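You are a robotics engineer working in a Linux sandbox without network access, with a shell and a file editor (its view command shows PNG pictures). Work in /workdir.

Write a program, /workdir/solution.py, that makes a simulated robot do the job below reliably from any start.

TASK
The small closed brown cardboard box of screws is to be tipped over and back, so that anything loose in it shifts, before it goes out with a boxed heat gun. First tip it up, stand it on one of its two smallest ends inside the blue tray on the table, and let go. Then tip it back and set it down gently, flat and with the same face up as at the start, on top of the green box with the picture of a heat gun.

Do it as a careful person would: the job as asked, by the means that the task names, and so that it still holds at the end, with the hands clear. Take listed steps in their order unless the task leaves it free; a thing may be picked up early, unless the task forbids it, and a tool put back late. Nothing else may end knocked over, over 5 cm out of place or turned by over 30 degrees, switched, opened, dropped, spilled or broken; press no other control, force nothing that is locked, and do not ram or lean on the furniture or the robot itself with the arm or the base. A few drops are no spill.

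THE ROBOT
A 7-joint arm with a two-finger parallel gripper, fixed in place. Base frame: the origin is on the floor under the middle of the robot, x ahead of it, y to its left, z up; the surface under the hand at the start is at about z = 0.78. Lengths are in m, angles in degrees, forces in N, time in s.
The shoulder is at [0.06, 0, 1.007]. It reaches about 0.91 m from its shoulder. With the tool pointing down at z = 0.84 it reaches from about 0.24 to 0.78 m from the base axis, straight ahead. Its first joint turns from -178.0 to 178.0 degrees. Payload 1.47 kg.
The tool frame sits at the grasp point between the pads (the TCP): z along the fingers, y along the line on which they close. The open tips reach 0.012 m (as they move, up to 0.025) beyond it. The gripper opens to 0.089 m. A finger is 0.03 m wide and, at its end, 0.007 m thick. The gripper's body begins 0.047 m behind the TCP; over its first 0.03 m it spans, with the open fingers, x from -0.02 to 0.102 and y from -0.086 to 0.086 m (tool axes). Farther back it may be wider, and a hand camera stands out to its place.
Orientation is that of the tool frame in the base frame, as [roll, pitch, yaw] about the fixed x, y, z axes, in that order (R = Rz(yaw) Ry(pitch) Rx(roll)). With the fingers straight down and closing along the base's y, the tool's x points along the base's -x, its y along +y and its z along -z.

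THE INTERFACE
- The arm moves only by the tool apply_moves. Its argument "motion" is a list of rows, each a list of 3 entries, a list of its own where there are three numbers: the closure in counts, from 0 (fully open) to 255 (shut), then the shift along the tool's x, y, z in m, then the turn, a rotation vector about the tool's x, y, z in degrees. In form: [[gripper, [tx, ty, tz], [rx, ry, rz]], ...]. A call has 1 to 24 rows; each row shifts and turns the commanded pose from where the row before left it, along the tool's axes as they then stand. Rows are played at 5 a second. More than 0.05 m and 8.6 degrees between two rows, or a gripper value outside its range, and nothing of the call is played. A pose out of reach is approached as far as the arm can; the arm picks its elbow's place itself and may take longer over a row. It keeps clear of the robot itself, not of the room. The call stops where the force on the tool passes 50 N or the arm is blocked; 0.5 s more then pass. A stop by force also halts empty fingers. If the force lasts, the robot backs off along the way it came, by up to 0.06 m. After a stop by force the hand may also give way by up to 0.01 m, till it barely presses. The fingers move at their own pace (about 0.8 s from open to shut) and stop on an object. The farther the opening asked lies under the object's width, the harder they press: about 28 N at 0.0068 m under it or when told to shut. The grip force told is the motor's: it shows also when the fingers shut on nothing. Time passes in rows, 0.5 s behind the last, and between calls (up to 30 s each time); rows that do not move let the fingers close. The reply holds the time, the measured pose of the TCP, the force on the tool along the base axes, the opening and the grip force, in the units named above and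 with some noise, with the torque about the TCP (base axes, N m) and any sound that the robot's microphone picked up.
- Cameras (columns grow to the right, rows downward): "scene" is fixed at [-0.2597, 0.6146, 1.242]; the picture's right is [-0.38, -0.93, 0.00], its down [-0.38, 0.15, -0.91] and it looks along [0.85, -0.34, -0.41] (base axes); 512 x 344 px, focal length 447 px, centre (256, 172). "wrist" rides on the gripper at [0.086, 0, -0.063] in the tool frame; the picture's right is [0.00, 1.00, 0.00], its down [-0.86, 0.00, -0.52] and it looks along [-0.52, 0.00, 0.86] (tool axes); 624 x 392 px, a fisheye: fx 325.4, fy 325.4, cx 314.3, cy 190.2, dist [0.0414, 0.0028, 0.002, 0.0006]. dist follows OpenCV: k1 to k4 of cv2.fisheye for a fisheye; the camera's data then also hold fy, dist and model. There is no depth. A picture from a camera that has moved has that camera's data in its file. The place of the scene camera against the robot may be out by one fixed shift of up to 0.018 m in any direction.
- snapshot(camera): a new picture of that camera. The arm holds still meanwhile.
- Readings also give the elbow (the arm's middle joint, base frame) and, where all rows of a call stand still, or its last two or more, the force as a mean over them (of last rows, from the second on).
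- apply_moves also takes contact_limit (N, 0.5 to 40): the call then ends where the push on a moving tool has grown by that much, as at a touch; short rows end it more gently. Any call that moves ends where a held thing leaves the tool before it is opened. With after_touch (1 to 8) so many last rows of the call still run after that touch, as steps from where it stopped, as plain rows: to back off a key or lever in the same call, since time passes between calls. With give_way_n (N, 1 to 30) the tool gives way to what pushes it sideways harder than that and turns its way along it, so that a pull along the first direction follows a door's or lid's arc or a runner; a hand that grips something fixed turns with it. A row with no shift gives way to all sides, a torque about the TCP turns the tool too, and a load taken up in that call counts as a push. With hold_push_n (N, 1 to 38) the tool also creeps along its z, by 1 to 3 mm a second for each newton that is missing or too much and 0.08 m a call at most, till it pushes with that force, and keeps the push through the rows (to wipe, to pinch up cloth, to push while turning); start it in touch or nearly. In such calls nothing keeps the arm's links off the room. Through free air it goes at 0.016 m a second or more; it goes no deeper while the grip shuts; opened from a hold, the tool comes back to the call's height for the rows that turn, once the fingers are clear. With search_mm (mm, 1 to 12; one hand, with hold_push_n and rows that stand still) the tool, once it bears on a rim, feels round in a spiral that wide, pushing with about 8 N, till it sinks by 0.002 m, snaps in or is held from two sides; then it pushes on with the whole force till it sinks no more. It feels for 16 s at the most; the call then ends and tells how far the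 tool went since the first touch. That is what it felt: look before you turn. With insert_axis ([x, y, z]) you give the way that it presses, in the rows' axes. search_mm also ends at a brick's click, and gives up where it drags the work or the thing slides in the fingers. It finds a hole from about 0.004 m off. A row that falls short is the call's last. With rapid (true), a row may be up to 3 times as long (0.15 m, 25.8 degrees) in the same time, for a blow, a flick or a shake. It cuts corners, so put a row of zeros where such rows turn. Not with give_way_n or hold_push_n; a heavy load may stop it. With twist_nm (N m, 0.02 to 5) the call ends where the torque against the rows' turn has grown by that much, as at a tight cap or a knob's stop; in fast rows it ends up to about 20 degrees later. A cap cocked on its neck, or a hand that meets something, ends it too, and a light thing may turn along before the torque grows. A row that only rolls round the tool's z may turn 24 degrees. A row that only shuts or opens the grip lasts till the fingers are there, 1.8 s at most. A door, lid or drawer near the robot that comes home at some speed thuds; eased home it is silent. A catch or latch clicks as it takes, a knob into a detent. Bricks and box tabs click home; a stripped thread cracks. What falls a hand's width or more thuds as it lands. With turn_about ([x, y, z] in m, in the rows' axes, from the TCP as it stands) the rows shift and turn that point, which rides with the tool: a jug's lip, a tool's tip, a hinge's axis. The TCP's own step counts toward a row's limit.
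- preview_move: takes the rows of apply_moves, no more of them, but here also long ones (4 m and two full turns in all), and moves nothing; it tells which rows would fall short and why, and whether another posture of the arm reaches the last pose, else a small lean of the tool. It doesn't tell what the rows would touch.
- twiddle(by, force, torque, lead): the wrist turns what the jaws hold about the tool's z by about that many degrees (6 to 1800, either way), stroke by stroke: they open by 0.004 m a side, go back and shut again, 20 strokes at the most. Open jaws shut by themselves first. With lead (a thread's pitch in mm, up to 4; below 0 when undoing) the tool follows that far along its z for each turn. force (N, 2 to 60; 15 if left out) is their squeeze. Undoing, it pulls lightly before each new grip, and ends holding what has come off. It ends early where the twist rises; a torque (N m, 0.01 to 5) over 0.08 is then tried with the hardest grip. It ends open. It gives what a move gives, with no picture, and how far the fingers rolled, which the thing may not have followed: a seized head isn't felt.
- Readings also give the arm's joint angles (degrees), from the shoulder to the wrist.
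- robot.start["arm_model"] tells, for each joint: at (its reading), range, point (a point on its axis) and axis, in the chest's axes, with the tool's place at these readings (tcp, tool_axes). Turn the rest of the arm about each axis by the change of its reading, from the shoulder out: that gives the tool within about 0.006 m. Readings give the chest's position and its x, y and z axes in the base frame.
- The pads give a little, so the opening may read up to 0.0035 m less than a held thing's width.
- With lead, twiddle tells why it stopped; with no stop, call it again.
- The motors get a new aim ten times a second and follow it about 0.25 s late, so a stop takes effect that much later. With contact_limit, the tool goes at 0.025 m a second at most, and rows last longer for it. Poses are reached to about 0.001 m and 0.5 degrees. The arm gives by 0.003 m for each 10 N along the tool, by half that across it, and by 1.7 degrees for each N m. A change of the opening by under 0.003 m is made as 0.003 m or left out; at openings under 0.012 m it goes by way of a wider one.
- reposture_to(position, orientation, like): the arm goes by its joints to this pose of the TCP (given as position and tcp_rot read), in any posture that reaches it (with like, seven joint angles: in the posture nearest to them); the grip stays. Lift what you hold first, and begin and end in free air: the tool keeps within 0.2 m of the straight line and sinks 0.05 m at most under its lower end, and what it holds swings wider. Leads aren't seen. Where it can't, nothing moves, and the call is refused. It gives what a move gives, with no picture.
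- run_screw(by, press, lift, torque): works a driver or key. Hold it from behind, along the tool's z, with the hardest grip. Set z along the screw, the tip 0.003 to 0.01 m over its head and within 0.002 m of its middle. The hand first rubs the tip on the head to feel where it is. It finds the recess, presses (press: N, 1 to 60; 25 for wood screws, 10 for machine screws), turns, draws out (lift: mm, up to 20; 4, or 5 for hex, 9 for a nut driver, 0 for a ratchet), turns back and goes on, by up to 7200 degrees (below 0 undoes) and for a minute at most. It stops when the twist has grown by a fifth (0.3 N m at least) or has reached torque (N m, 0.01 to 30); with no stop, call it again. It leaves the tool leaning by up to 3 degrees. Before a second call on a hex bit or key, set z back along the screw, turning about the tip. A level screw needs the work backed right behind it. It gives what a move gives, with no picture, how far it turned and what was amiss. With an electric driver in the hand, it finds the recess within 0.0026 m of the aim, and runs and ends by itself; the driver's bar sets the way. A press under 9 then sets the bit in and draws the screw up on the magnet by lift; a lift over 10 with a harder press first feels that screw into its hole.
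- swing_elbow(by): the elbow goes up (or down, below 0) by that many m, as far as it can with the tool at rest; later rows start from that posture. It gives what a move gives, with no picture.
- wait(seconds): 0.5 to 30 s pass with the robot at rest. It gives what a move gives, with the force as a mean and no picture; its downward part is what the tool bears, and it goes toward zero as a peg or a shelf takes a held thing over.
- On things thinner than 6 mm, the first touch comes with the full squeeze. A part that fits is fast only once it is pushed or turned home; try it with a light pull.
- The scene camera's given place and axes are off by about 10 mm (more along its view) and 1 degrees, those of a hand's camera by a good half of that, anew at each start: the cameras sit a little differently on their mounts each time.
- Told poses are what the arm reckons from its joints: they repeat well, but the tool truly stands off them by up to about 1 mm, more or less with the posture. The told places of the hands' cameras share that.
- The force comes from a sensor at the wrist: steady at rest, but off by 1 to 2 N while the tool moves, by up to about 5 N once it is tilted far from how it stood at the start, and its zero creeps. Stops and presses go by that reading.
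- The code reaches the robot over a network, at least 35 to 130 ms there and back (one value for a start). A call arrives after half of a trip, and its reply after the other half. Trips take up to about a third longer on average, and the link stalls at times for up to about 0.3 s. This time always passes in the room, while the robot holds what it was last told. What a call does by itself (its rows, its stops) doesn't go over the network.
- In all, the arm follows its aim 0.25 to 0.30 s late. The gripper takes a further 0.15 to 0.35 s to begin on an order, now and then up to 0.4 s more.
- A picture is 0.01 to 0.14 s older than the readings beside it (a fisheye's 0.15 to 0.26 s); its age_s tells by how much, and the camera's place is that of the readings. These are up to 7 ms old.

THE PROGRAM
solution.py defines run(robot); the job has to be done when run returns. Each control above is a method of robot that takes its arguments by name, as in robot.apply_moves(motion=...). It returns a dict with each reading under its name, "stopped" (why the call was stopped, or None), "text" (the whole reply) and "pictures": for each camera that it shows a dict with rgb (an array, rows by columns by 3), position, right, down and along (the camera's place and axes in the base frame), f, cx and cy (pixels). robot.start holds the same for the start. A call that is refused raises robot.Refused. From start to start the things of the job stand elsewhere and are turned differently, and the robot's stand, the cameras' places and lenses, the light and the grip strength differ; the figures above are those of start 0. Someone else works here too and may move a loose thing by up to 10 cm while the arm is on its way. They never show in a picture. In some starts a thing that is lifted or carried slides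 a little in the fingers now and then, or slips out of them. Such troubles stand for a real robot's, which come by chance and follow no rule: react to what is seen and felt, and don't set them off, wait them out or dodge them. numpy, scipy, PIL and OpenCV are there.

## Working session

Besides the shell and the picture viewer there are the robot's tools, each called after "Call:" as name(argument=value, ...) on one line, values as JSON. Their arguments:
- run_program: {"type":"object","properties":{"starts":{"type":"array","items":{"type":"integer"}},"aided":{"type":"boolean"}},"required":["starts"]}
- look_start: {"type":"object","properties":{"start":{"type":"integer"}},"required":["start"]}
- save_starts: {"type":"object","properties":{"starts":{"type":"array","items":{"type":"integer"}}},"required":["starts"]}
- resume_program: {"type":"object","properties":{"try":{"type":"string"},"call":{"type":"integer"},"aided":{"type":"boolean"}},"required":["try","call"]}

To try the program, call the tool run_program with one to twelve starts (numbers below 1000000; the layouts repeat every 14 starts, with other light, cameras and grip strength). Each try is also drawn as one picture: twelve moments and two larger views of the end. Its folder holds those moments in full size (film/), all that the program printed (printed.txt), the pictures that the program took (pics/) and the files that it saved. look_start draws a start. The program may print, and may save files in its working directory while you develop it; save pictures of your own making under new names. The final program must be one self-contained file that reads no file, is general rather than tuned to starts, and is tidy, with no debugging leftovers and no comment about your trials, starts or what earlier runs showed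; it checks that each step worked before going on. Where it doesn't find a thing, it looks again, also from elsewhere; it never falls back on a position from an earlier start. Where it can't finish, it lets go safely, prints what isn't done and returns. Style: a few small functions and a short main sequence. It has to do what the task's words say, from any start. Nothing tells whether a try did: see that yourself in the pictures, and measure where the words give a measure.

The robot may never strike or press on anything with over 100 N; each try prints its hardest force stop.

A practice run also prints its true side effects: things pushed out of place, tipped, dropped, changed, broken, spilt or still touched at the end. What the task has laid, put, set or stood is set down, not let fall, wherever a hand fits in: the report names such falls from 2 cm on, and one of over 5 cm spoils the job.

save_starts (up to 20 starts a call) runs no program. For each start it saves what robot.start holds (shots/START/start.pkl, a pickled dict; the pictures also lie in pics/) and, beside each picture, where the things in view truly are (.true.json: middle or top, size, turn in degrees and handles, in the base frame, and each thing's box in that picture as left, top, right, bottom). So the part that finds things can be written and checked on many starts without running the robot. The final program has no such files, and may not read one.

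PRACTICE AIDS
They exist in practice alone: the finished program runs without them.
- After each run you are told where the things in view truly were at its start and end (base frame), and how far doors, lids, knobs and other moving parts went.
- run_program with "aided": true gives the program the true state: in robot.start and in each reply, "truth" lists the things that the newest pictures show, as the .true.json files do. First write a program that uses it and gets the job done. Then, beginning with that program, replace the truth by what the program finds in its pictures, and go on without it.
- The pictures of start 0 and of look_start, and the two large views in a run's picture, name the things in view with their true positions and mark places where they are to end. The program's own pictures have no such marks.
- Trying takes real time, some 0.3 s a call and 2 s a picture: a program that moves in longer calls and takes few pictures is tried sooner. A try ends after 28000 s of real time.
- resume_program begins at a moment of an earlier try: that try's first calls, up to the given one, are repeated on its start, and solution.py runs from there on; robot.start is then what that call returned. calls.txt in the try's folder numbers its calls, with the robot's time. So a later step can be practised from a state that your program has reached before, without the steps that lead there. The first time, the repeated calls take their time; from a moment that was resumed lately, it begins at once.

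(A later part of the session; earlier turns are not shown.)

View /workdir/dev/v.png

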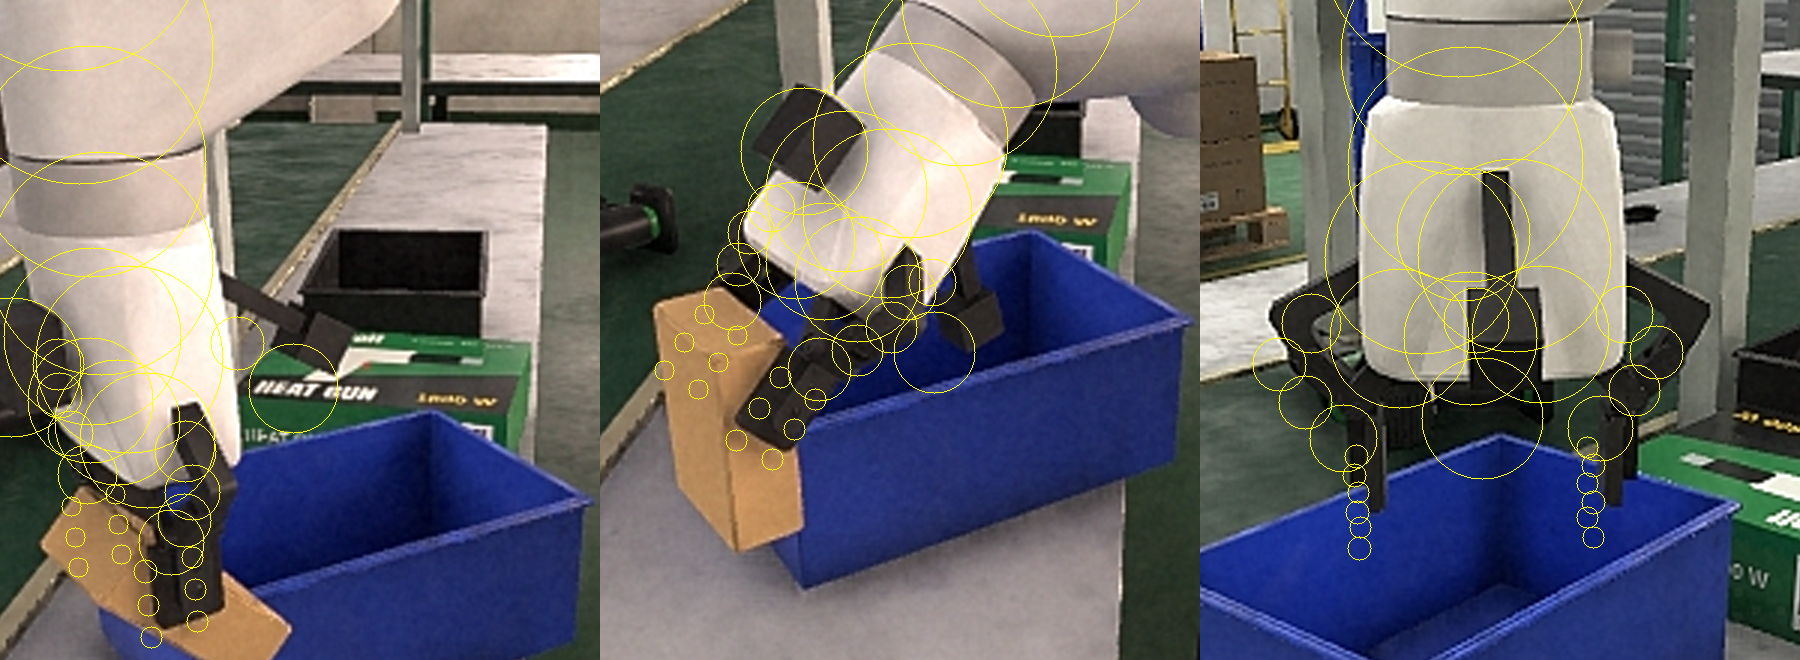

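```bash
cd /workdir && cat dev/a_head.py dev/b_see.py
```

```text
"""Stand the screw box on end in the blue tray, then lay it flat on the heat gun box.

The hand takes the box aslant, so that a quarter turn about the jaws' axis tips it up or
back. Things are found by fitting their known shapes to their colours' outlines.
A hand pose is [x, y, z, heading, tilt]: the jaws close level, the hand camera lies towards
the heading, and a positive tilt swings the fingers that way too.
"""
from collections import namedtuple
from itertools import product

import cv2
import numpy as np
from numpy.linalg import inv, norm
from scipy.optimize import least_squares
from scipy.spatial import cKDTree
from scipy.spatial.transform import Rotation

TABLE, TRAY_FLOOR, CARTON_TOP, TRAY_RIM = 0.78, 0.784, 0.86, 0.90
SHOULDER = np.array([0.06, 0.0])
SIZE = np.array([0.07, 0.10, 0.035])  # the screw box; its z is the face that starts on top
OPEN, SQUEEZE = 0.089, 0.008
LIFT, CARRY_HEIGHT = 0.03, 1.02
UP = np.array([0.0, 0.0, 1.0])

# A shape is a list of blocks (middle, size); `proof` is how much of its outline must show.
Kind = namedtuple("Kind", "name colour shape proof")
BOX = Kind("screw box", "brown", [((0, 0, 0), SIZE)], 0.55)
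TRAY = Kind("blue tray", "blue", [((0, 0, 0), (0.299, 0.199, 0.12)),
                                  ((0, 0, 0.055), (0.31, 0.21, 0.008))], 0.55)
CARTON = Kind("heat gun box", "green", [((0, 0, 0), (0.27, 0.22, 0.08))], 0.55)
TRAY_SOLID = ([((s * 0.1495, 0, 0), (0.011, 0.21, 0.12)) for s in (-1, 1)]
              + [((0, s * 0.0995, 0), (0.31, 0.011, 0.12)) for s in (-1, 1)]
              + [((0, 0, -0.058), (0.3, 0.2, 0.004))])
# The heat gun box's lid in mm: surroundings, green field, lettering, the gun and its handle.
LID = [(-1, [(-150, -110), (150, -110), (150, 125), (-150, 125)]),
       (1, [(-133, -48), (133, 2), (133, 108), (-133, 108)]),
       (0, [(-122, 73), (-24, 73), (-24, 100), (-122, 100)]),
       (-1, [(-79, 14), (20, 14), (92, 26), (92, 42), (20, 51), (-79, 51)]),
       (-1, [(-53, 12), (-24, 12), (-43, -54), (-72, -54)])]
PIXEL = 1 / 325  # radians


class Trouble(Exception):
    """A step did not go as planned."""


# ---------------------------------------------------------------- geometry

def pose(shift=(0, 0, 0), turn=(0, 0, 0)):
    T = np.eye(4)
    T[:3, :3], T[:3, 3] = Rotation.from_rotvec(turn, degrees=True).as_matrix(), shift
    return T


def carry(T, points):
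    return np.asarray(points) @ np.swapaxes(T[..., :3, :3], -1, -2) + T[..., None, :3, 3]


def slid(T, x, y, yaw):
    """T moved on the level and turned about its own middle."""
    return pose(T[:3, 3] + (x, y, 0), yaw * UP) @ pose(-T[:3, 3]) @ T


def tool(w):
    """The tool frame of one hand pose or of many."""
    w = np.asarray(w, float)
    h, t = np.radians(w[..., 3]), np.radians(w[..., 4])
    T = np.zeros(w.shape[:-1] + (4, 4))
    T[..., :3, 0] = np.stack([np.cos(h) * np.cos(t), np.sin(h) * np.cos(t), np.sin(t)], -1)
    T[..., :3, 1] = np.stack([np.sin(h), -np.cos(h), 0 * h], -1)
    T[..., :3, 2] = np.stack([np.cos(h) * np.sin(t), np.sin(h) * np.sin(t), -np.cos(t)], -1)
    T[..., :3, 3], T[..., 3, 3] = w[..., :3], 1
    return T


def raised(w, by):
    return np.asarray(w, float) + (0, 0, by, 0, 0)


def ahead(heading):
    return np.array([np.cos(np.radians(heading)), np.sin(np.radians(heading)), 0])


def bearing(v):
    return np.degrees(np.arctan2(v[..., 1], v[..., 0]))


def azimuth(p):
    return bearing(np.asarray(p)[..., :2] - SHOULDER)


def wrap(angle):
    return (angle + 180) % 360 - 180


def between(corners, shift=0.03, turn=7.0):
    """Hand poses in small steps along the corners, the first corner left out."""
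    steps = []
    for a, b in zip(corners, corners[1:]):
        n = int(np.ceil(max(norm((b - a)[:3]) / shift, norm((b - a)[3:]) / turn)))
        steps += list(np.linspace(a, b, n + 1)[1:])
    return np.array(steps or corners[-1:])


def within(T, p, half):
    return bool(np.all(abs(carry(inv(T), p)[..., :2]) < half))


# ---------------------------------------------------------------- seeing

class View:
    """One picture, with its camera's frame and the ray of each pixel."""

    def __init__(self, picture, mount=np.eye(4), white=None):
        self.rgb = cv2.GaussianBlur(picture["rgb"].astype(np.float32), (0, 0), 0.8) + 4
        self.white = bench_colour(self.rgb) if white is None else white
        self.told = np.eye(4)
        self.told[:3] = np.transpose([picture[k] for k in ("right", "down", "along", "position")])
        self.camera = self.told @ mount
        self.centre = np.array([picture["cx"], picture["cy"]])
        self.focus = np.array([picture["f"], picture.get("fy", picture["f"])])
        self.angles = np.linspace(0, 1.4, 400)
        self.radii = np.tan(self.angles)
        if "dist" in picture:
            self.radii = self.angles * np.polyval([*picture["dist"][::-1], 1], self.angles ** 2)
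        xy = (np.dstack(np.indices(self.rgb.shape[:2])[::-1]) - self.centre) / self.focus
        radius = norm(xy, axis=2, keepdims=True) + 1e-9
        angle = np.interp(radius, self.radii, self.angles)
        self.rays = np.dstack([xy / radius * np.sin(angle), np.cos(angle)])
        self.clear = np.zeros(self.rgb.shape[:2], bool)  # the pixels that the hand leaves free
        self.clear[3:-3, 3:-3] = True

    def beside(self, shape, T, pixels=5):
        return outside(shape, T, self.camera, self.rays) > pixels

    def mask(self, colour):
        r, g, b = np.moveaxis(self.rgb / self.white, -1, 0)
        red, blue = np.log(r / g), np.log(b / g)
        tests = {"blue": (blue > 0.3, blue - red > 0.4, b - g > 0.08),
                 "brown": (red > 0.1, blue < -0.17, red > -0.3 * blue, red < -1.3 * blue, r > 0.2),
                 "green": (red < -0.22, blue < -0.1, g > 0.5),
                 "grey": (abs(red) < 0.1, abs(blue) < 0.12, g > 0.5),
                 "black": (r < 0.4, g < 0.4, b < 0.4, blue < 0.2, red > -0.2)}[colour]
        found = np.all(tests, 0).astype(np.uint8)
        return cv2.morphologyEx(found, cv2.MORPH_OPEN, np.ones((3, 3), np.uint8))

    def on_level(self, rays, z):
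        """Where the rays come down to that height."""
        rays = rays @ self.camera[:3, :3].T
        far = (z - self.camera[2, 3]) / np.minimum(rays[..., 2:], -1e-3)
        return self.camera[:3, 3] + far * rays

    def sample(self, layer, points):
        """A layer of the picture's size, read where a grid of points shows; 0 out of sight."""
        p = carry(inv(self.camera), points)
        off = norm(p[..., :2], axis=-1, keepdims=True) + 1e-9
        radius = np.interp(np.arctan2(off, p[..., 2:]), self.angles, self.radii)
        pixels = self.centre + self.focus * radius * p[..., :2] / off
        return cv2.remap(np.float32(layer * self.clear), np.float32(pixels), None, cv2.INTER_LINEAR)


def bench_colour(rgb):
    pixels = rgb[::3, ::3].reshape(-1, 3)
    grey = pixels[(np.ptp(np.log(pixels), axis=1) < 0.35) & (pixels.max(1) < 250)]
    if len(grey) < 50:
        return np.full(3, 128.0)
    return np.median(grey[grey[:, 1] >= 0.75 * np.percentile(grey[:, 1], 92)], 0)


def level_grid(middle, z, half, step):
    line = np.arange(-half, half + step / 2, step)
    x, y = np.meshgrid(middle[0] + line, middle[1] + line)
    return np.dstack([x, y, np.full_like(x, z)])


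def outside(shape, T, camera, rays):
    """By how many pixels each ray passes outside the shape's silhouette."""
    local = inv(T) @ camera
    nearest = np.ones(rays.shape[:-1])
    for middle, size in shape:
        eye, half, planes = local[:3, 3] - middle, np.array(size) / 2, []
        for (i, j), a, b in product(((0, 1), (1, 2), (2, 0)), (-1, 1), (-1, 1)):
            if (a * eye[i] > half[i]) != (b * eye[j] > half[j]):
                n = np.zeros(3)
                n[i], n[j] = b * half[j] - eye[j], eye[i] - a * half[i]
                planes.append(rays @ (n @ local[:3, :3] * np.sign(n @ eye) / norm(n)))
        nearest = np.minimum(nearest, np.max(planes, 0) if planes else -1)
    return nearest / PIXEL + 0.5


def border(mask):
    return mask > cv2.erode(mask, np.ones((3, 3), np.uint8))


def outline(view, mask):
    rays = view.rays[border(mask) & view.clear]
    return rays[::len(rays) // 300 + 1]


def patches(view, kind, T, pixels):
    """The patches of the kind's colour that lie for a good part on or near its shape at T."""
    count, labels = cv2.connectedComponents(view.mask(kind.colour))
    area = np.bincount(labels.ravel())
    hits = np.bincount(labels[~view.beside(kind.shape, T, pixels)], minlength=count)
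    keep = (hits > 0.3 * area) & (area > 60) & (np.arange(count) > 0)
    return keep[labels].astype(np.uint8)


def solve(misfit, leeway, scales=(12, 4, 1.2)):
    """Robust least squares from coarse to fine, with a weak pull towards zero."""
    x = np.zeros(len(leeway))
    for scale in scales:
        x = least_squares(lambda x: np.r_[misfit(x * leeway), 0.5 * x], x, loss="cauchy",
                          f_scale=scale, max_nfev=15, ftol=1e-4).x
    return x * leeway


def proof(view, kind, mask, T):
    """The share of the shape's visible outline along which the colour ends."""
    miss = outside(kind.shape, T, view.camera, view.rays[::2, ::2])
    clear = view.clear[::2, ::2]
    edge, ring = (abs(miss) < 1) & clear, (miss > 4) & (miss < 12) & clear
    if edge.sum() < 30 or not ring.any():
        return 0.0
    far = cv2.distanceTransform((~border(mask)).astype(np.uint8), cv2.DIST_L2, 3)[::2, ::2]
    return np.mean(np.exp(-(far[edge] / 3.5) ** 2)) - mask[::2, ::2][ring].mean()


def best(fits):
    return max(fits, key=lambda fit: fit[0], default=(0.0, None))


def fit(view, kind, mask, T):
    """(proof, pose) after sliding and turning the shape from T onto the mask."""
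    rays = outline(view, mask)
    x = solve(lambda x: outside(kind.shape, slid(T, *x), view.camera, rays), (0.03, 0.03, 20))
    return proof(view, kind, mask, slid(T, *x)), slid(T, *x)


def detect(view, kind, rests):
    """The best (proof, pose) in the view; rests(view, ray) tells how a thing there may lie."""
    count, labels, stats, _ = cv2.connectedComponentsWithStats(view.mask(kind.colour))
    broadest, fits = np.prod(sorted(kind.shape[0][1])[1:]), []
    for k in [k for k in range(1, count) if stats[k, 4] > 80]:
        for T in rests(view, view.rays[labels == k].mean(0)):
            area = stats[k, 4] * (PIXEL * norm(T[:3, 3] - view.camera[:3, 3])) ** 2
            if 0.1 < area / broadest < 4:
                fits += [fit(view, kind, np.uint8(labels == k), slid(T, 0, 0, yaw))
                         for yaw in range(0, 180, 36)]
    return best(fits)


def lid_pattern(yaw, step):
    """Where the heat gun box's lid is green (+) and where it and its surroundings are not (-)."""
    pattern = np.zeros((81, 81), np.float32)
    for value, corners in LID:
        points = carry(pose(turn=yaw * UP), np.c_[corners, np.zeros(len(corners))] / 1000)
        cv2.fillPoly(pattern, [np.int32(np.round(points[:, :2] / step) + 40)], value)
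    return np.float32(pattern / np.where(pattern > 0, (pattern > 0).sum(), (pattern < 0).sum()) / 2)


def detect_carton(view, step=0.005):
    """(proof, pose) of the heat gun box, known by the picture on its lid."""
    grid = level_grid(view.camera[:2, 3], CARTON_TOP, 0.6, step)
    green, fits = view.sample(2.0 * view.mask("green") - 1, grid), []
    for yaw in range(0, 360, 4):
        _, score, _, (i, j) = cv2.minMaxLoc(cv2.matchTemplate(green, lid_pattern(yaw, step), cv2.TM_CCORR))
        fits.append((score, pose(grid[j + 40, i + 40] - 0.04 * UP, yaw * UP)))
    return best(fits)


def calibrate(views, tray):
    """How the hand camera truly sits, and the tray's pose, from several views of the tray."""
    seen = [(view.told, outline(view, patches(view, TRAY, tray, 30))) for view in views]
    x = solve(lambda x: np.concatenate([
        outside(TRAY.shape, slid(tray, *x[6:]), told @ pose(x[:3], x[3:6]), rays)
        for told, rays in seen]), [0.004] * 3 + [0.25] * 3 + [0.03, 0.03, 20], (25, 12, 4, 1.5))
    return pose(x[:3], x[3:6]), slid(tray, *x[6:])


def bench_frame(bare):
    """The bench as (frame, width), its x pointing away from the robot, from its bare points."""
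    def profile(angle):
        return np.histogram(bare @ ahead(angle), 150, (0, 1.5))[0]
    middle = bearing(bare.mean(0))
    angle = max(middle + np.arange(-75.5, 76), key=lambda a: np.sum(
        np.diff(cv2.blur(np.float32(profile(a)), (1, 3)).ravel()) ** 2))
    counts = profile(angle)
    near, far = (np.flatnonzero(counts > 0.25 * counts.max())[[0, -1]] + (0, 1)) / 100
    return pose((near + far) / 2 * ahead(angle), angle * UP), far - near
```

```bash
cd /workdir && cat dev/c_move.py
```

```text
# ---------------------------------------------------------------- moving

class Arm:
    """The robot's readings, its motions, and a model of its joints."""

    def __init__(self, robot):
        self.robot = robot
        self.model = {key: np.array(value) for key, value in robot.start["arm_model"].items()}
        self.chest = np.array(robot.start["chest position"])
        self.w, self.closure = np.zeros(5), 0
        self.read(robot.start)

    def read(self, reply):
        _, pitch, yaw = reply["tcp_rot"]
        self.w = np.r_[reply["position"], self.w[3] + wrap(yaw - self.w[3]), -pitch]
        self.T = pose(reply["position"])
        self.T[:3, :3] = Rotation.from_euler("xyz", reply["tcp_rot"], degrees=True).as_matrix()
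        self.q, self.gap = np.array(reply["joint angles"]), reply["finger_gap"]
        return reply["stopped"]

    def follow(self, steps, **limits):
        """Go through the hand poses; tells whether the last was reached without a stop."""
        steps = [*steps, steps[-1], steps[-1]]
        for part in np.array_split(steps, -(-len(steps) // 24)):
            frames = [self.T, *tool(part)]
            rows = [[self.closure, d[:3, 3].tolist(),
                     Rotation.from_matrix(d[:3, :3]).as_rotvec(degrees=True).tolist()]
                    for d in inv(frames[:-1]) @ frames[1:]]
            stopped = self.read(self.robot.apply_moves(motion=rows, **limits))
            miss = self.w - part[-1]
            if stopped or norm(miss[:3]) > 0.008 or norm(miss[3:]) > 1.5:
                return False
        return True

    def line(self, goal, shift=0.03, **limits):
        return self.follow(between([self.w, goal], shift), **limits)

    def grip(self, width):
        self.closure = int(round(255 * (1 - width / OPEN)))
        self.read(self.robot.apply_moves(motion=[[self.closure, [0, 0, 0], [0, 0, 0]]] * 6))

    def reposture(self, w):
        """Go to w by the joints, ending with the elbow up and the wrist untwisted."""
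        plain = np.array([azimuth(w), 0, 0, 110, 0, 70 - w[4], azimuth(w) - w[3]])
        like = self.joints(plain, [w] * 8)[0][-1]
        reply = self.robot.reposture_to(position=w[:3].tolist(), like=like.tolist(),
                                        orientation=[180.0, -w[4], wrap(w[3])])
        self.w = w
        self.read(reply)

    def forward(self, q):
        """The tool's place and axes, and a point and the axis of each joint."""
        m = self.model
        turns = Rotation.from_rotvec(m["axis"] * (q - m["at"])[:, None], degrees=True).as_matrix()
        R, shift, points, axes = np.eye(3), self.chest, [], []
        for point, axis, turn in zip(m["point"], m["axis"], turns):
            points.append(R @ point + shift)
            axes.append(R @ axis)
            R = R @ turn
            shift = points[-1] - R @ point
        return R @ m["tcp"] + shift, R @ m["tool_axes"].T, np.array(points), np.array(axes)

    def joints(self, q, steps):
        """The joint angles and joint places along the steps, and whether all are easy to reach."""
        angles, places, easy = [], [], True
        for T in tool(steps):
            for _ in range(3):
                p, R, points, axes = self.forward(q)
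                miss = np.r_[T[:3, 3] - p, 0.3 * Rotation.from_matrix(T[:3, :3] @ R.T).as_rotvec()]
                J = np.hstack([np.cross(axes, p - points), 0.3 * axes])
                q = q + np.degrees(J @ np.linalg.solve(J.T @ J + 1e-4 * np.eye(6), miss))
            low, high = self.model["range"].T
            easy &= norm(miss) < 0.002 and q[3] > 38 and np.all((q > low + 8) & (q < high - 8))
            angles.append(q)
            places.append(points)
        return angles, np.array(places), easy


# ---------------------------------------------------------------- planning

def hand_balls(gap):
    """The fingers, and the rest of the hand with its camera, as balls (x, y, z, radius)."""
    y = gap / 2
    fingers = [(x, s * (y + 0.004), z, 0.005)
               for s, x, z in product((-1, 1), (-0.011, 0.011), (0.012, -0.004, -0.02))]
    rest = [(x, s * side, z, r) for s in (-1, 1) for x, side, z, r in (
        (0, y + 0.008, -0.032, 0.014), (0, y + 0.022, -0.048, 0.011), (0, y + 0.031, -0.064, 0.011),
        (0, 0.062, -0.08, 0.012), (0, 0.028, -0.073, 0.028), (0, 0.018, -0.105, 0.038))]
    rest += [(0, 0, -0.072, 0.027), (0.088, 0, -0.068, 0.021), (0.06, 0, -0.095, 0.012),
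             (-0.042, 0, -0.105, 0.028), (0, 0, -0.14, 0.045), (0, 0, -0.18, 0.045),
             (0, 0, -0.22, 0.05), (0, 0, -0.26, 0.05)]
    return np.array(fingers), np.array(rest)


def clearance(cell, poses, hold=None, resting=False, gap=OPEN):
    """The free space round the hand and its load at each pose.

    With `resting`, fingers and load are meant to be close to the ground, and only what
    stands beside them counts."""
    low, rest = hand_balls(gap)
    if hold is not None:
        skin = carry(hold, np.array(list(product((-0.5, 0, 0.5), repeat=3))) * SIZE)
        low = np.vstack([low, np.c_[skin, np.zeros(len(skin))]])
    balls = np.vstack([low, rest])
    points = carry(tool(poses), balls[:, :3])
    points[:, :len(low), 2] += 0.03 * resting
    return (cell.distance(points) - balls[:, 3]).min(1)


def awkwardness(poses):
    """A cost, in metres of clearance, for a twisted, stretched or cramped arm."""
    wrist = poses[:, :3] - 0.247 * tool(poses)[:, :3, 2]
    reach = norm(wrist - (*SHOULDER, 1.007), axis=1)
    return (3e-5 * abs(poses[:, 3] - azimuth(poses))
            + 0.1 * np.maximum(0, np.maximum(reach - 0.58, 0.33 - reach)))


def route(cell, start, q, goal, hold=None, lowest=0.0):
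    """(steps, joints at the end) of a free way between two hand poses, or None."""
    def over(w, z):
        return raised(w, max(0, z - w[2]))

    need = min(0.015, clearance(cell, np.array([start, goal]), hold).min() - 0.003)
    for z, (first, last) in product(sorted({max(z, lowest) for z in (0, 0.92, 0.97, 1.02, 1.07)}),
                                    ((1, 1), (1, 0), (0, 1))):
        steps = between([start, over(start, z * first), over(goal, z * last), goal])
        if clearance(cell, between([start, *steps], 0.012, 4), hold).min() < need:
            continue
        angles, places, easy = cell.arm.joints(q, steps)
        forearm = np.linspace(places[:, 3], places[:, 5], 6)
        if easy and cell.distance(forearm).min() > 0.07:
            return steps, angles[-1]
    return None


def reach(cell, start, q, target, rise, hold=None, lowest=0.0):
    """(steps to `rise` over the target, joints on the target), if both can be reached."""
    way = route(cell, start, q, raised(target, rise), hold, lowest)
    if way:
        angles, places, easy = cell.arm.joints(way[1], between([way[0][-1], target]))
        if easy and cell.distance(places[:, 5]).min() > 0.065:
            return way[0], angles[-1]
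    return None


def upward(T):
    """The box's own axis that points up."""
    axis = np.argmax(abs(T[2, :3]))
    return np.eye(3)[axis] * np.sign(T[2, axis])


def grasp_pose(box, grasp):
    """The hand pose for a grasp of the box where it now lies."""
    heading = bearing(box[:3, :3] @ grasp.front)
    p = carry(box, grasp.spot)[0]
    return np.r_[p, azimuth(p) + wrap(heading - azimuth(p)), grasp.tilt]


def grasps(cell, box, ups, least):
    """(score, grasp) for the ways to take the box that can bring one of `ups` up, best first."""
    up, found = upward(box), []
    for front in np.vstack([np.eye(3), -np.eye(3)]):
        jaws = np.cross(front, up)
        if not 0 < abs(jaws) @ SIZE < OPEN:
            continue
        for (tip, new_up), tilt in product(((0, up), (-90, -front), (90, front)), np.arange(-60, 61, 7.5)):
            if abs(tilt + tip) > 60 or not any(new_up @ u > 0.5 for u in ups):
                continue
            spot = np.zeros(3)
            for axis, lean in {tuple(up): tilt, tuple(new_up): tilt + tip}.items():
                half, lean = np.abs(axis) @ SIZE / 2, np.radians(lean)
                fingertips = 0.018 * np.cos(lean) + 0.015 * abs(np.sin(lean)) + 0.005
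                spot += np.array(axis) * max(half - 0.022, fingertips - half)
            found.append((Grasp(front, spot, tilt, abs(jaws) @ SIZE, new_up),
                          2e-4 * abs(tilt + tip / 2 - 7.5)))
    if not found:
        return []
    poses = np.array([grasp_pose(box, grasp) for grasp, _ in found])
    free = clearance(cell, poses, resting=True)
    scores = np.minimum(free, 0.025) - awkwardness(poses) - [cost for _, cost in found]
    return [(scores[i], found[i][0]) for i in np.argsort(-scores) if free[i] >= least]


def set_down_poses(hold, up, spots, headings):
    """The hand poses that rest the held box with `up` upwards on each spot."""
    x, _, z = hold[:3, :3] @ up
    poses = np.zeros((len(spots), 5))
    poses[:, 3], poses[:, 4] = headings, np.degrees(np.arctan2(x, -z))
    poses[:, :3] = spots + abs(up) @ SIZE / 2 * UP - (tool(poses) @ hold)[:, :3, 3]
    return poses


def placings(cell, goal, hold, up, then=None):
    """Hand poses that set the box down at the goal, one for each heading, best first.

    With `then`, it also counts how well the box can be taken again for that goal."""
    spots, costs = goal.spots(cell)
    found = []
    for twist in np.arange(-165, 166, 15) if len(spots) else []:
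        poses = set_down_poses(hold, up, spots, azimuth(spots.mean(0)) + twist)
        free = np.minimum(clearance(cell, poses, hold, resting=True),
                          clearance(cell, raised(poses, goal.rise), hold, resting=True))
        scores = np.minimum(free, 0.025) - awkwardness(poses) - costs
        for i in [i for i in np.argsort(-scores)[:12 if then else 1] if free[i] > 0.004]:
            later = grasps(cell, tool(poses[i]) @ hold, then.ups, 0.012) if then else [(0, None)]
            found += [(scores[i] + score, twist, poses[i]) for score, _ in later[:1]]
    found.sort(key=lambda f: -f[0])
    twists = [twist for _, twist, _ in found]
    return [w for i, (_, twist, w) in enumerate(found) if twists.index(twist) == i]


def plan_set_down(cell, start, q, goal, hold, up, then=None):
    """(steps to above the set-down pose, that pose), or None."""
    for w in placings(cell, goal, hold, up, then)[:10]:
        lowest = CARRY_HEIGHT if norm(w[:2] - start[:2]) > 0.15 else 0.0
        way = reach(cell, start, q, w, goal.rise, hold, lowest)
        if way:
            return way[0], w
    return None


def plan_transfer(cell, goal):
    """(grasp, where to, what for): straight to the goal, or first to a handier spot on the bench."""
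    for least, direct in product((0.012, 0.002), (True, False)):
        target, then = (goal, None) if direct else (ON_BENCH, goal)
        ups = goal.ups if direct else [upward(cell.box)]
        for _, grasp in grasps(cell, cell.box, ups, least)[:5]:
            w = grasp_pose(cell.box, grasp)
            way = reach(cell, cell.arm.w, cell.arm.q, w, hover(cell, w))
            if way and plan_set_down(cell, raised(w, LIFT), way[1], target,
                                     inv(tool(w)) @ cell.box, grasp.up, then):
                return grasp, target, then
    raise Trouble("there is no free way to take the screw box")


def hover(cell, w):
    """How far over a grasp pose the open fingers are clear of the box and of the tray's rim."""
    return max(0.07, TRAY_RIM + 0.04 - w[2]) if in_tray(cell, w[:3]) else 0.07


def in_tray(cell, p):
    return within(cell.tray, p, (0.15, 0.1))


def on_carton(cell, p, margin=0.0):
    return within(cell.carton, p, np.subtract((0.135, 0.11), margin))


def tray_spots(cell):
    local = np.array(list(product(np.arange(-0.09, 0.091, 0.01), np.arange(-0.06, 0.061, 0.005),
                                  [TRAY_FLOOR - cell.tray[2, 3]])))
    return carry(cell.tray, local), 0.03 * norm(local[:, :2], axis=1)


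def carton_spots(cell):
    local = np.array(list(product((-0.02, 0, 0.02), (-0.015, 0, 0.015), [0.04])))
    return carry(cell.carton, local), 0.1 * norm(local[:, :2], axis=1)


def bench_spots(cell):
    room = cv2.distanceTransform(np.uint8(cell.bare), cv2.DIST_L2, 5)[::2, ::2] * 0.01
    grid = cell.grid[::2, ::2]
    far = norm(grid[..., :2] - cell.home[:2], axis=2)
    good = (room > 0.07) & (far < 0.22)
    return grid[good], 0.04 * far[good] + 0.1 * np.maximum(0, 0.12 - room[good])


Grasp = namedtuple("Grasp", "front spot tilt width up")  # in the box's frame; `up` when set down
Goal = namedtuple("Goal", "ups spots rise")
IN_TRAY = Goal([(0, 1, 0), (0, -1, 0)], tray_spots, 0.14)
ON_CARTON = Goal([(0, 0, 1)], carton_spots, 0.08)
ON_BENCH = Goal([], bench_spots, LIFT)
```

```bash
cd /workdir && cat dev/d_job.py dev/debug.py dev/build.sh dev/truth.py; ls runs
```

```text
# ---------------------------------------------------------------- the workplace

class Cell:
    """The arm, its hand camera, and what is known of the things round it."""

    def __init__(self, robot):
        self.robot, self.arm = robot, Arm(robot)
        self.mount, self.white, self.views = np.eye(4), None, []
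        self.tray = self.carton = self.box = self.bench = self.clutter = None
        self.hold = None  # the box in the tool's frame, while it is held
        self.home = None  # where the box was first found
        self.grid = level_grid(SHOULDER, TABLE, 1.0, 0.01)
        self.bare = np.zeros(self.grid.shape[:2], bool)

    def distance(self, points):
        """From each point to the nearest thing that the arm must keep off."""
        solids = [(TRAY_SOLID, self.tray), (CARTON.shape, self.carton)]
        if self.bench:  # shelves and posts rise beyond the bench's far edge
            frame, width = self.bench
            solids.append(([((width / 2 + 1, 0, 2), (2, 6, 2))], frame))
        nearest = points[..., 2] - TABLE
        for shape, T in solids:
            for middle, size in shape if T is not None else []:
                over = abs(carry(inv(T), points) - middle) - np.array(size) / 2
                far = norm(np.maximum(over, 0), axis=-1) + np.minimum(over.max(-1), 0)
                nearest = np.minimum(nearest, far)
        if self.clutter is not None:
            nearest = np.minimum(nearest, self.clutter.query(points, distance_upper_bound=0.09)[0])
        return nearest

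    def view(self):
        view = View(self.robot.snapshot(camera="wrist")["pictures"]["wrist"], self.mount, self.white)
        fingers = [((0, s * (self.arm.gap / 2 + 0.032), -0.02), (0.036, 0.07, 0.075)) for s in (-1, 1)]
        view.clear &= view.beside(fingers, self.arm.T)
        return view

    def go(self, steps):
        if not self.arm.follow(steps):
            raise Trouble("the arm was stopped on its way")

    def look_down(self, p, twist=0.0):
        """A view from high over p, or None if the hand cannot get there."""
        way = route(self, self.arm.w, self.arm.q, look_pose(p, twist), self.hold, CARRY_HEIGHT)
        if not way:
            return None
        self.go(way[0])
        view = self.view()
        if self.hold is not None:
            view.clear &= view.beside(BOX.shape, self.arm.T @ self.hold)
        return view

    def map_bench(self, view):
        """Add the bare bench that the view shows, and find the bench's edges anew."""
        grey = view.mask("grey")
        if self.carton is not None:
            grey *= view.beside(CARTON.shape, self.carton, 0)
        self.bare |= ((view.sample(grey, self.grid) > 0.9)
                      & (norm(self.grid[..., :2] - view.camera[:2, 3], axis=2) < 0.5)
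                      & (norm(self.grid[..., :2] - SHOULDER, axis=2) > 0.3))
        self.bench = bench_frame(self.grid[self.bare])
        self.views.append(view)

    def map_clutter(self, view):
        """Note the dark tools that lie on the bench, and that it is bare under the box."""
        dark = view.mask("black") & view.clear
        for kind, T in ((TRAY, self.tray), (CARTON, self.carton), (BOX, self.box)):
            dark &= view.beside(kind.shape, T, 10)
        rays = view.rays[::3, ::3][dark[::3, ::3] > 0]
        frame, width = self.bench
        rays = rays[abs(carry(inv(frame), view.on_level(rays, TABLE))[:, 0]) < width / 2 - 0.03]
        self.clutter = cKDTree(np.vstack([view.on_level(rays, TABLE + h) for h in (0.02, 0.05, 0.07)]))
        self.bare |= view.sample(~view.beside(BOX.shape, self.box, 12), self.grid) > 0.5

    def on_bench(self, T):
        frame, width = self.bench
        return within(frame, T[:3, 3], (width / 2 + 0.06, 2)) and norm(T[:2, 3] - SHOULDER) < 0.9

    def box_rests(self, view, ray):
        """The ways in which the box may rest where that ray meets it."""
        rests = []
        for turn, height in zip(((0, 90, 0), (90, 0, 0), (0, 0, 0)), SIZE):
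            high, low = (view.on_level(ray, z + height / 2) for z in (CARTON_TOP, TABLE))
            if in_tray(self, low):
                low = view.on_level(ray, TRAY_FLOOR + height / 2)
            rests.append(pose(high if on_carton(self, high) else low, turn))
        return [T for T in rests[2 if self.home is None else 0:] if self.on_bench(T)]


def look_pose(p, twist=0.0):
    heading = azimuth(p) + twist
    return np.r_[(p[:2] - 0.08 * ahead(heading)[:2]), 1.08, heading, 31]


def tray_rests(view, ray):
    p = view.on_level(ray, TABLE + 0.06)
    return [pose(p)] if 0.25 < norm(p[:2] - SHOULDER) < 0.85 else []


def search(cell, kind, detector, hints):
    """(pose, view) of a thing seen from right above; looks at the hints, then along the bench."""
    frame, _ = cell.bench
    middle = carry(inv(frame), cell.tray[:3, 3])[0, 1]
    along = carry(frame, [(0, middle + t, TABLE) for t in (0.3, -0.3, 0, 0.55, -0.55)])
    for p in [*hints, *along]:
        for _ in range(3):
            view = cell.look_down(p)
            score, T = detector(view) if view else (0, None)
            if score < 0.36 or not cell.on_bench(T):
                break
            off, p = norm(T[:2, 3] - p[:2]), T[:3, 3]
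            if score > kind.proof and off < 0.07:
                return T, view
            if off < 0.02:
                break
    raise Trouble(f"the {kind.name} was not found")


def hints_from(cell, detector):
    """Where the views taken so far best show the thing."""
    score, T = best(f for f in map(detector, cell.views) if f[0] > 0.36 and cell.on_bench(f[1]))
    return [T[:3, 3]] if score else []


def survey_tray(cell):
    """Find the tray, and on it how the hand camera sits."""
    arm, scene = cell.arm, View(cell.robot.start["pictures"]["scene"])
    _, seen = detect(scene, TRAY, tray_rests)
    first = azimuth(arm.w if seen is None else seen[:3, 3])
    hints = [(*SHOULDER, TABLE) + 0.5 * ahead(first + a) for a in (0, 30, -30)]
    if seen is not None:
        hints.insert(0, seen[:3, 3])
    arm.line(np.r_[SHOULDER + 0.38 * ahead(azimuth(arm.w))[:2], 1.12, arm.w[3:]])
    arm.reposture(np.r_[SHOULDER + 0.38 * ahead(first)[:2], 1.12, first + 55, 10])
    for p in hints:
        for _ in range(3):
            views = [cell.look_down(p, 55)]
            _, tray = detect(views[0], TRAY, tray_rests) if views[0] else (0, None)
            if tray is None:
                break
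            p = tray[:3, 3]
            views += filter(None, [cell.look_down(p, -55) or cell.look_down(p)])
            cell.white = bench_colour(np.vstack([view.rgb for view in views]))
            for view in views:
                view.white = cell.white
            mount, tray = calibrate(views, tray)
            for view in views:
                view.camera = view.told @ mount
            if min(proof(view, TRAY, view.mask("blue"), tray) for view in views) > 0.75:
                cell.mount, cell.tray = mount, tray
                for view in views:
                    cell.map_bench(view)
                return
    raise Trouble("the blue tray was not found")


def find_tray(cell):
    cell.tray, _ = search(cell, TRAY, lambda view: detect(view, TRAY, tray_rests), [cell.tray[:3, 3]])


def find_carton(cell):
    hints = hints_from(cell, detect_carton) if cell.carton is None else [cell.carton[:3, 3]]
    cell.carton, view = search(cell, CARTON, detect_carton, hints)
    cell.map_bench(view)


def find_box(cell):
    """Look for the box from above; its faces keep the names nearest to their last known ways."""
    def detector(view):
        return detect(view, BOX, cell.box_rests)

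    last = cell.box
    box, view = search(cell, BOX, detector, hints_from(cell, detector) if last is None else [last[:3, 3]])
    if last is None:
        cell.home = box[:3, 3]
    else:
        box = max((box @ pose(turn=turn) for turn in ((0, 0, 0), *(180 * np.eye(3)))),
                  key=lambda T: np.sum(T[:3, :3] * last[:3, :3]) + 2 * T[2, :3] @ last[2, :3])
    cell.box = box
    if not track(cell, view, TRAY, "tray", strict=False):
        find_tray(cell)
    cell.map_bench(view)
    cell.map_clutter(view)


def track(cell, view, kind, name, strict=True):
    """Refine a thing's pose from the view; tells whether it is still where it was."""
    old = getattr(cell, name)
    mask = patches(view, kind, old, 10)
    if mask.sum() < 1500 and not strict:
        return True
    score, new = fit(view, kind, mask, old)
    if score > kind.proof and (strict or proof(view, kind, mask, old) < kind.proof):
        setattr(cell, name, new)
    return score > kind.proof


# ---------------------------------------------------------------- handling

def pick(cell, grasp):
    """Take the box and lift it a little."""
    arm = cell.arm
    w = grasp_pose(cell.box, grasp)
    way = reach(cell, arm.w, arm.q, w, hover(cell, w))
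    if not way:
        raise Trouble("the screw box is out of reach")
    cell.go(way[0])
    for rise in (hover(cell, w), 0.0):
        w = aim(cell, grasp, w)
        if norm(w[:2] - arm.w[:2]) > 0.002 or abs(w[3] - arm.w[3]) > 1:
            arm.line(raised(w, rise), **({} if rise else {"contact_limit": 6}))
        if rise and not arm.line(w, contact_limit=6):
            raise Trouble("the fingers met something on the way down")
    arm.grip(grasp.width - SQUEEZE)
    if abs(arm.gap - grasp.width) > 0.005:
        raise Trouble("the fingers did not close on the screw box")
    cell.hold = inv(arm.T) @ cell.box
    check_hold(cell, cell.view())
    cell.go(between([arm.w, raised(arm.w, LIFT)], 0.01))


def aim(cell, grasp, w):
    """The grasp pose after a fresh look at the box."""
    if not track(cell, cell.view(), BOX, "box"):
        raise Trouble("the screw box is not where it was")
    new = grasp_pose(cell.box, grasp)
    new[3] = w[3] + wrap(new[3] - w[3])
    if norm(new[:2] - w[:2]) > 0.012 or abs(new[3] - w[3]) > 8:
        raise Trouble("the screw box has been moved")
    return new


def check_hold(cell, view):
    """Measure how the box sits in the fingers, and take it out of the view's free pixels."""
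    def shifted(x):
        return pose(x[:3], x[3:]) @ cell.hold

    mask = patches(view, BOX, cell.arm.T @ cell.hold, 30)
    rays = outline(view, mask)
    x = solve(lambda x: outside(BOX.shape, cell.arm.T @ shifted(x), view.camera, rays),
              (0.005, 0.002, 0.005, 0.5, 6, 0.5), (25, 8, 2))
    if proof(view, BOX, mask, cell.arm.T @ shifted(x)) > 0.4:
        cell.hold = shifted(x)
    view.clear &= view.beside(BOX.shape, cell.arm.T @ cell.hold)


def goal_stays(cell, goal, view):
    """Whether the view shows the tray or the heat gun box still in its place; else finds it again."""
    if goal is IN_TRAY:
        old = cell.tray
        if track(cell, view, TRAY, "tray") and norm(old[:2, 3] - cell.tray[:2, 3]) < 0.01:
            return True
        find_tray(cell)
    elif goal is ON_CARTON:
        score, seen = detect_carton(view)
        if score > 0.4 and norm(seen[:2, 3] - cell.carton[:2, 3]) < 0.02:
            return True
        find_carton(cell)
    return goal is ON_BENCH


def set_down(cell, goal, up, then=None):
    """Carry the box to the goal, lower it till it rests, let go and draw back."""
    arm = cell.arm
    for _ in range(4):
        plan = plan_set_down(cell, arm.w, arm.q, goal, cell.hold, up, then)
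        if not plan:
            raise Trouble("there is no free way to set the screw box down")
        steps, w = plan
        planned = tool(w) @ cell.hold
        cell.go(steps)
        view = cell.view()
        check_hold(cell, view)
        if not goal_stays(cell, goal, view):
            continue
        w = set_down_poses(cell.hold, up, [planned[:3, 3] - abs(up) @ SIZE / 2 * UP], w[3])[0]
        cell.go(between([arm.w, raised(w, goal.rise)]))
        if lower(cell, w):
            return release(cell)
        cell.go(between([arm.w, raised(arm.w, w[2] + goal.rise - arm.w[2])]))
    raise Trouble("the screw box could not be set down")


def lower(cell, w):
    """Feel down to w; tells whether the box came to rest at about that height."""
    arm = cell.arm
    if arm.line(raised(w, 0.012), 0.01, contact_limit=5):
        arm.line(raised(w, -0.011), 0.0011, contact_limit=2.5)
    if arm.gap < cell.width - 0.008:
        raise Trouble("the screw box slipped out of the fingers")
    return -0.009 < arm.w[2] - w[2] < 0.01


def release(cell):
    """Open the fingers and raise them clear of the box."""
    arm = cell.arm
    if cell.hold is not None:
        cell.box, cell.hold = arm.T @ cell.hold, None
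    arm.grip(OPEN)
    if arm.w[2] < CARRY_HEIGHT - 0.04:
        arm.line(raised(arm.w, hover(cell, arm.w)), 0.015)


def level(cell):
    """Put the box's estimate flat on the face that it rests on."""
    up = upward(cell.box)
    turn = Rotation.align_vectors([UP], [cell.box[:3, :3] @ up])[0].as_matrix()
    p = cell.box[:3, 3]
    ground = CARTON_TOP if on_carton(cell, p) else TRAY_FLOOR if in_tray(cell, p) else TABLE
    cell.box[:3, :3], cell.box[2, 3] = turn @ cell.box[:3, :3], ground + abs(up) @ SIZE / 2


def transfer(cell, goal):
    """One pick and set-down towards the goal; ends with the box seen and the hand clear."""
    try:
        grasp, target, then = plan_transfer(cell, goal)
        cell.width = grasp.width
        pick(cell, grasp)
        set_down(cell, target, grasp.up, then)
        level(cell)
        cell.arm.read(cell.robot.wait(seconds=1.5))
        if not track(cell, cell.view(), BOX, "box"):
            raise Trouble("the screw box did not stay as it was set down")
    except Trouble as trouble:
        print(f"Looking again: {trouble}.")
        let_go(cell)
        find_box(cell)


def let_go(cell):
    """Free the hand; a box that is still held is first brought down on to something."""
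    arm = cell.arm
    if cell.hold is not None and arm.gap > cell.width - 0.008:
        up = upward(arm.T @ cell.hold)
        plan = plan_set_down(cell, arm.w, arm.q, ON_BENCH, cell.hold, up)
        if plan:
            arm.follow(plan[0])
        arm.line(raised(arm.w, TABLE - arm.w[2]), 0.003, contact_limit=3)
    release(cell)


def stands_in_tray(cell):
    return upward(cell.box)[1] != 0 and in_tray(cell, cell.box[:3, 3])


def lies_on_carton(cell):
    return upward(cell.box)[2] > 0 and on_carton(cell, cell.box[:3, 3], 0.055)


def next_goal(cell):
    """Only from an end or from its first bottom can the box go straight to the heat gun box."""
    return ON_CARTON if upward(cell.box) @ (0, 1, 0) or upward(cell.box)[2] > 0 else IN_TRAY


def work(cell, done, goal):
    for _ in range(9):
        if done(cell):
            return
        transfer(cell, goal(cell))
    if not done(cell):
        raise Trouble("too many tries went wrong")


def run(robot):
    cell = Cell(robot)
    left = ["standing the screw box in the tray", "laying it on the heat gun box"]
    try:
        survey_tray(cell)
        find_carton(cell)
        find_box(cell)
        work(cell, stands_in_tray, lambda cell: IN_TRAY)
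        left.pop(0)
        work(cell, lies_on_carton, next_goal)
        print("Done: the screw box stood on end in the tray and now lies on the heat gun box.")
    except (Trouble, robot.Refused) as trouble:
        let_go(cell)
        print(f"Not done: {' and '.join(left)}; {trouble}.")


# ======== development logging only
import pickle as _pickle, time as _time, traceback as _tb
_LOG, _OUT = [], []
def _say(*a):
    _OUT.append(' '.join(str(x) for x in a))
np.set_printoptions(suppress=True, precision=4, linewidth=200)
class _Spy:
    def __init__(s, r): s.r = r; s.start = r.start; s.Refused = r.Refused; _LOG.append(('start', {}, r.start)); s.truth = None
    def __getattr__(s, n):
        def call(**k):
            try: r = getattr(s.r, n)(**k)
            except s.Refused as e: _say('   REFUSED', n, e); raise
            _LOG.append((n, k, r))
            if 'position' in r:
                extra = [l for l in r['text'].split('\n') if l.split(':')[0] not in ('time_s','position','tcp_rot','contact_force','ft_torque','finger_gap','finger_force','joint angles','elbow','chest position','chest axes','mean force',"joints allow a turn about the tool's z of")]
                _say(f'   #{len(_LOG)-1}', n[:5], len(k.get('motion', [])), k.get('contact_limit', ''), r['time_s'], r['position'], r['tcp_rot'], np.round(r['joint angles']).astype(int).tolist(), 'F', r['contact_force'], r['finger_gap'], r['finger_force'], r['stopped'] or '', extra or '')
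            else: _say(f'   #{len(_LOG)-1}', n)
            for t in r.get('truth', []):
                if n == 'snapshot' and t['name'] == 'small screw box': _say('      truth', t['centre'], t.get('yaw'), t.get('tilt'), t.get('size'))
            return r
        return call
def _brief(x):
    if isinstance(x, np.ndarray) and x.shape == (4, 4): return f'T({x[:3,3]} rv{Rotation.from_matrix(x[:3,:3]).as_euler("xyz",degrees=True).round(1)})'
    if isinstance(x, Goal): return x.spots.__name__
    if isinstance(x, Kind): return x.name
    if isinstance(x, np.ndarray) and x.size > 16: return f'arr{x.shape}'
    if isinstance(x, (View, Cell)) or callable(x): return '.'
    if type(x) in (tuple, list): return '(' + ', '.join(_brief(y) for y in x) + ')'
    if isinstance(x, float): return '%.3f' % x
    return str(x)
def _wrap(name, after=None):
    f = globals()[name]
    def g(*a, **k):
        t = _time.process_time()
        try: r = f(*a, **k)
        except Trouble as e: _say(name, 'TROUBLE', e); raise
        _say(name, _brief(a), '->', _brief(r), after(*a) if after else '', '%.1fs' % (_time.process_time() - t)); return r
    globals()[name] = g
for _n in ('search', 'calibrate', 'plan_transfer', 'detect_carton', 'goal_stays', 'lower', 'aim', 'bench_frame'): _wrap(_n)
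_wrap('plan_set_down', lambda c, *a: '')
_wrap('check_hold', lambda c, v: _brief(c.hold))
_wrap('track', lambda c, v, k, n, *a: _brief(getattr(c, n)) + ' proof %.2f' % proof(v, k, patches(v, k, getattr(c, n), 10), getattr(c, n)))
_wrap('find_box', lambda c: _brief(c.box))
_run = run
def run(robot):
    try: _run(_Spy(robot))
    finally:
        open('trace.txt', 'w').write('\n'.join(_OUT) + '\n'); _pickle.dump(_LOG, open('log.pkl', 'wb'))
cd /workdir; cat dev/a_head.py dev/b_see.py dev/c_move.py dev/d_job.py > dev/core.py
if [ "$1" = final ]; then cp dev/core.py solution.py; else cat dev/core.py dev/debug.py > solution.py; fi
python3 -c "import solution" && wc -l dev/core.py; rm -rf __pycache__
import pickle, json, glob, numpy as np
def shot(s): return pickle.load(open(f'/workdir/shots/{s}/start.pkl','rb'))
_c={}
def layout(s):
    s%=14
    if s in _c: return _c[s]
    out={}
    for k in range(s,60,14):
        for f in glob.glob(f'/workdir/shots/{k}/pics/*.true.json'):
            for t in json.load(open(f))['things']:
                if t['name']=='small screw box': out['box']=(np.array(t['centre']),t['yaw'])
                if t['name']=='sample heat gun box': out['gun']=(np.array(t['centre']),t['yaw'])
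                if t['name']=='heat gun': out['hg']=(np.array(t['centre']),t['yaw'])
    for k in range(s,60,14):
        for f in glob.glob(f'/workdir/shots/{k}/pics/*.true.json'):
            for t in json.load(open(f))['things']:
                if t['name']=='parts tray':
                    c=np.array(t.get('centre') or t['top'])
                    if c[1]>out['gun'][0][1]: c[2]=.84; out['tray']=(c,t['yaw'])
                    else: out['bin']=(c,t['yaw'])
    _c[s]=out; return out
002_start1
003_start5
006_start20
006_start21
006_start29
006_start30
006_start31
006_start32
006_start33
006_start36
006_start37
006_start38
006_start39
006_start40
```

Call:
run_program(starts=[5], aided=true)

```text
start 5: the program ran to its end; ended at 101 s after 50 calls; force stops 0; side effects: none; picture: runs/007_start5/film.png
truly, at the start (base frame, m): small screw box middle [0.207, 0.47, 0.797], turned 178.0 degrees; parts tray top [0.395, 0.26, 0.784], turned -97.0 degrees; sample heat gun box middle [0.675, -0.009, 0.82], turned -140.0 degrees; parts tray middle [0.395, 0.26, 0.84], turned -97.0 degrees
truly, at the end (base frame, m): small screw box middle [0.671, 0.006, 0.877], turned -151.0 degrees; sample heat gun box middle [0.675, -0.009, 0.82], turned -140.0 degrees; parts tray middle [0.892, -0.199, 0.84], turned -43.0 degrees; parts tray middle [0.395, 0.26, 0.84], turned -97.0 degrees
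truly, parts that move: heat gun switch slides from 0 (shut) to 16 (open) mm: 0 at the start, 0 to 0 on the way, 0 at the end
Done: the screw box stood on end in the tray and now lies on the heat gun box.
```

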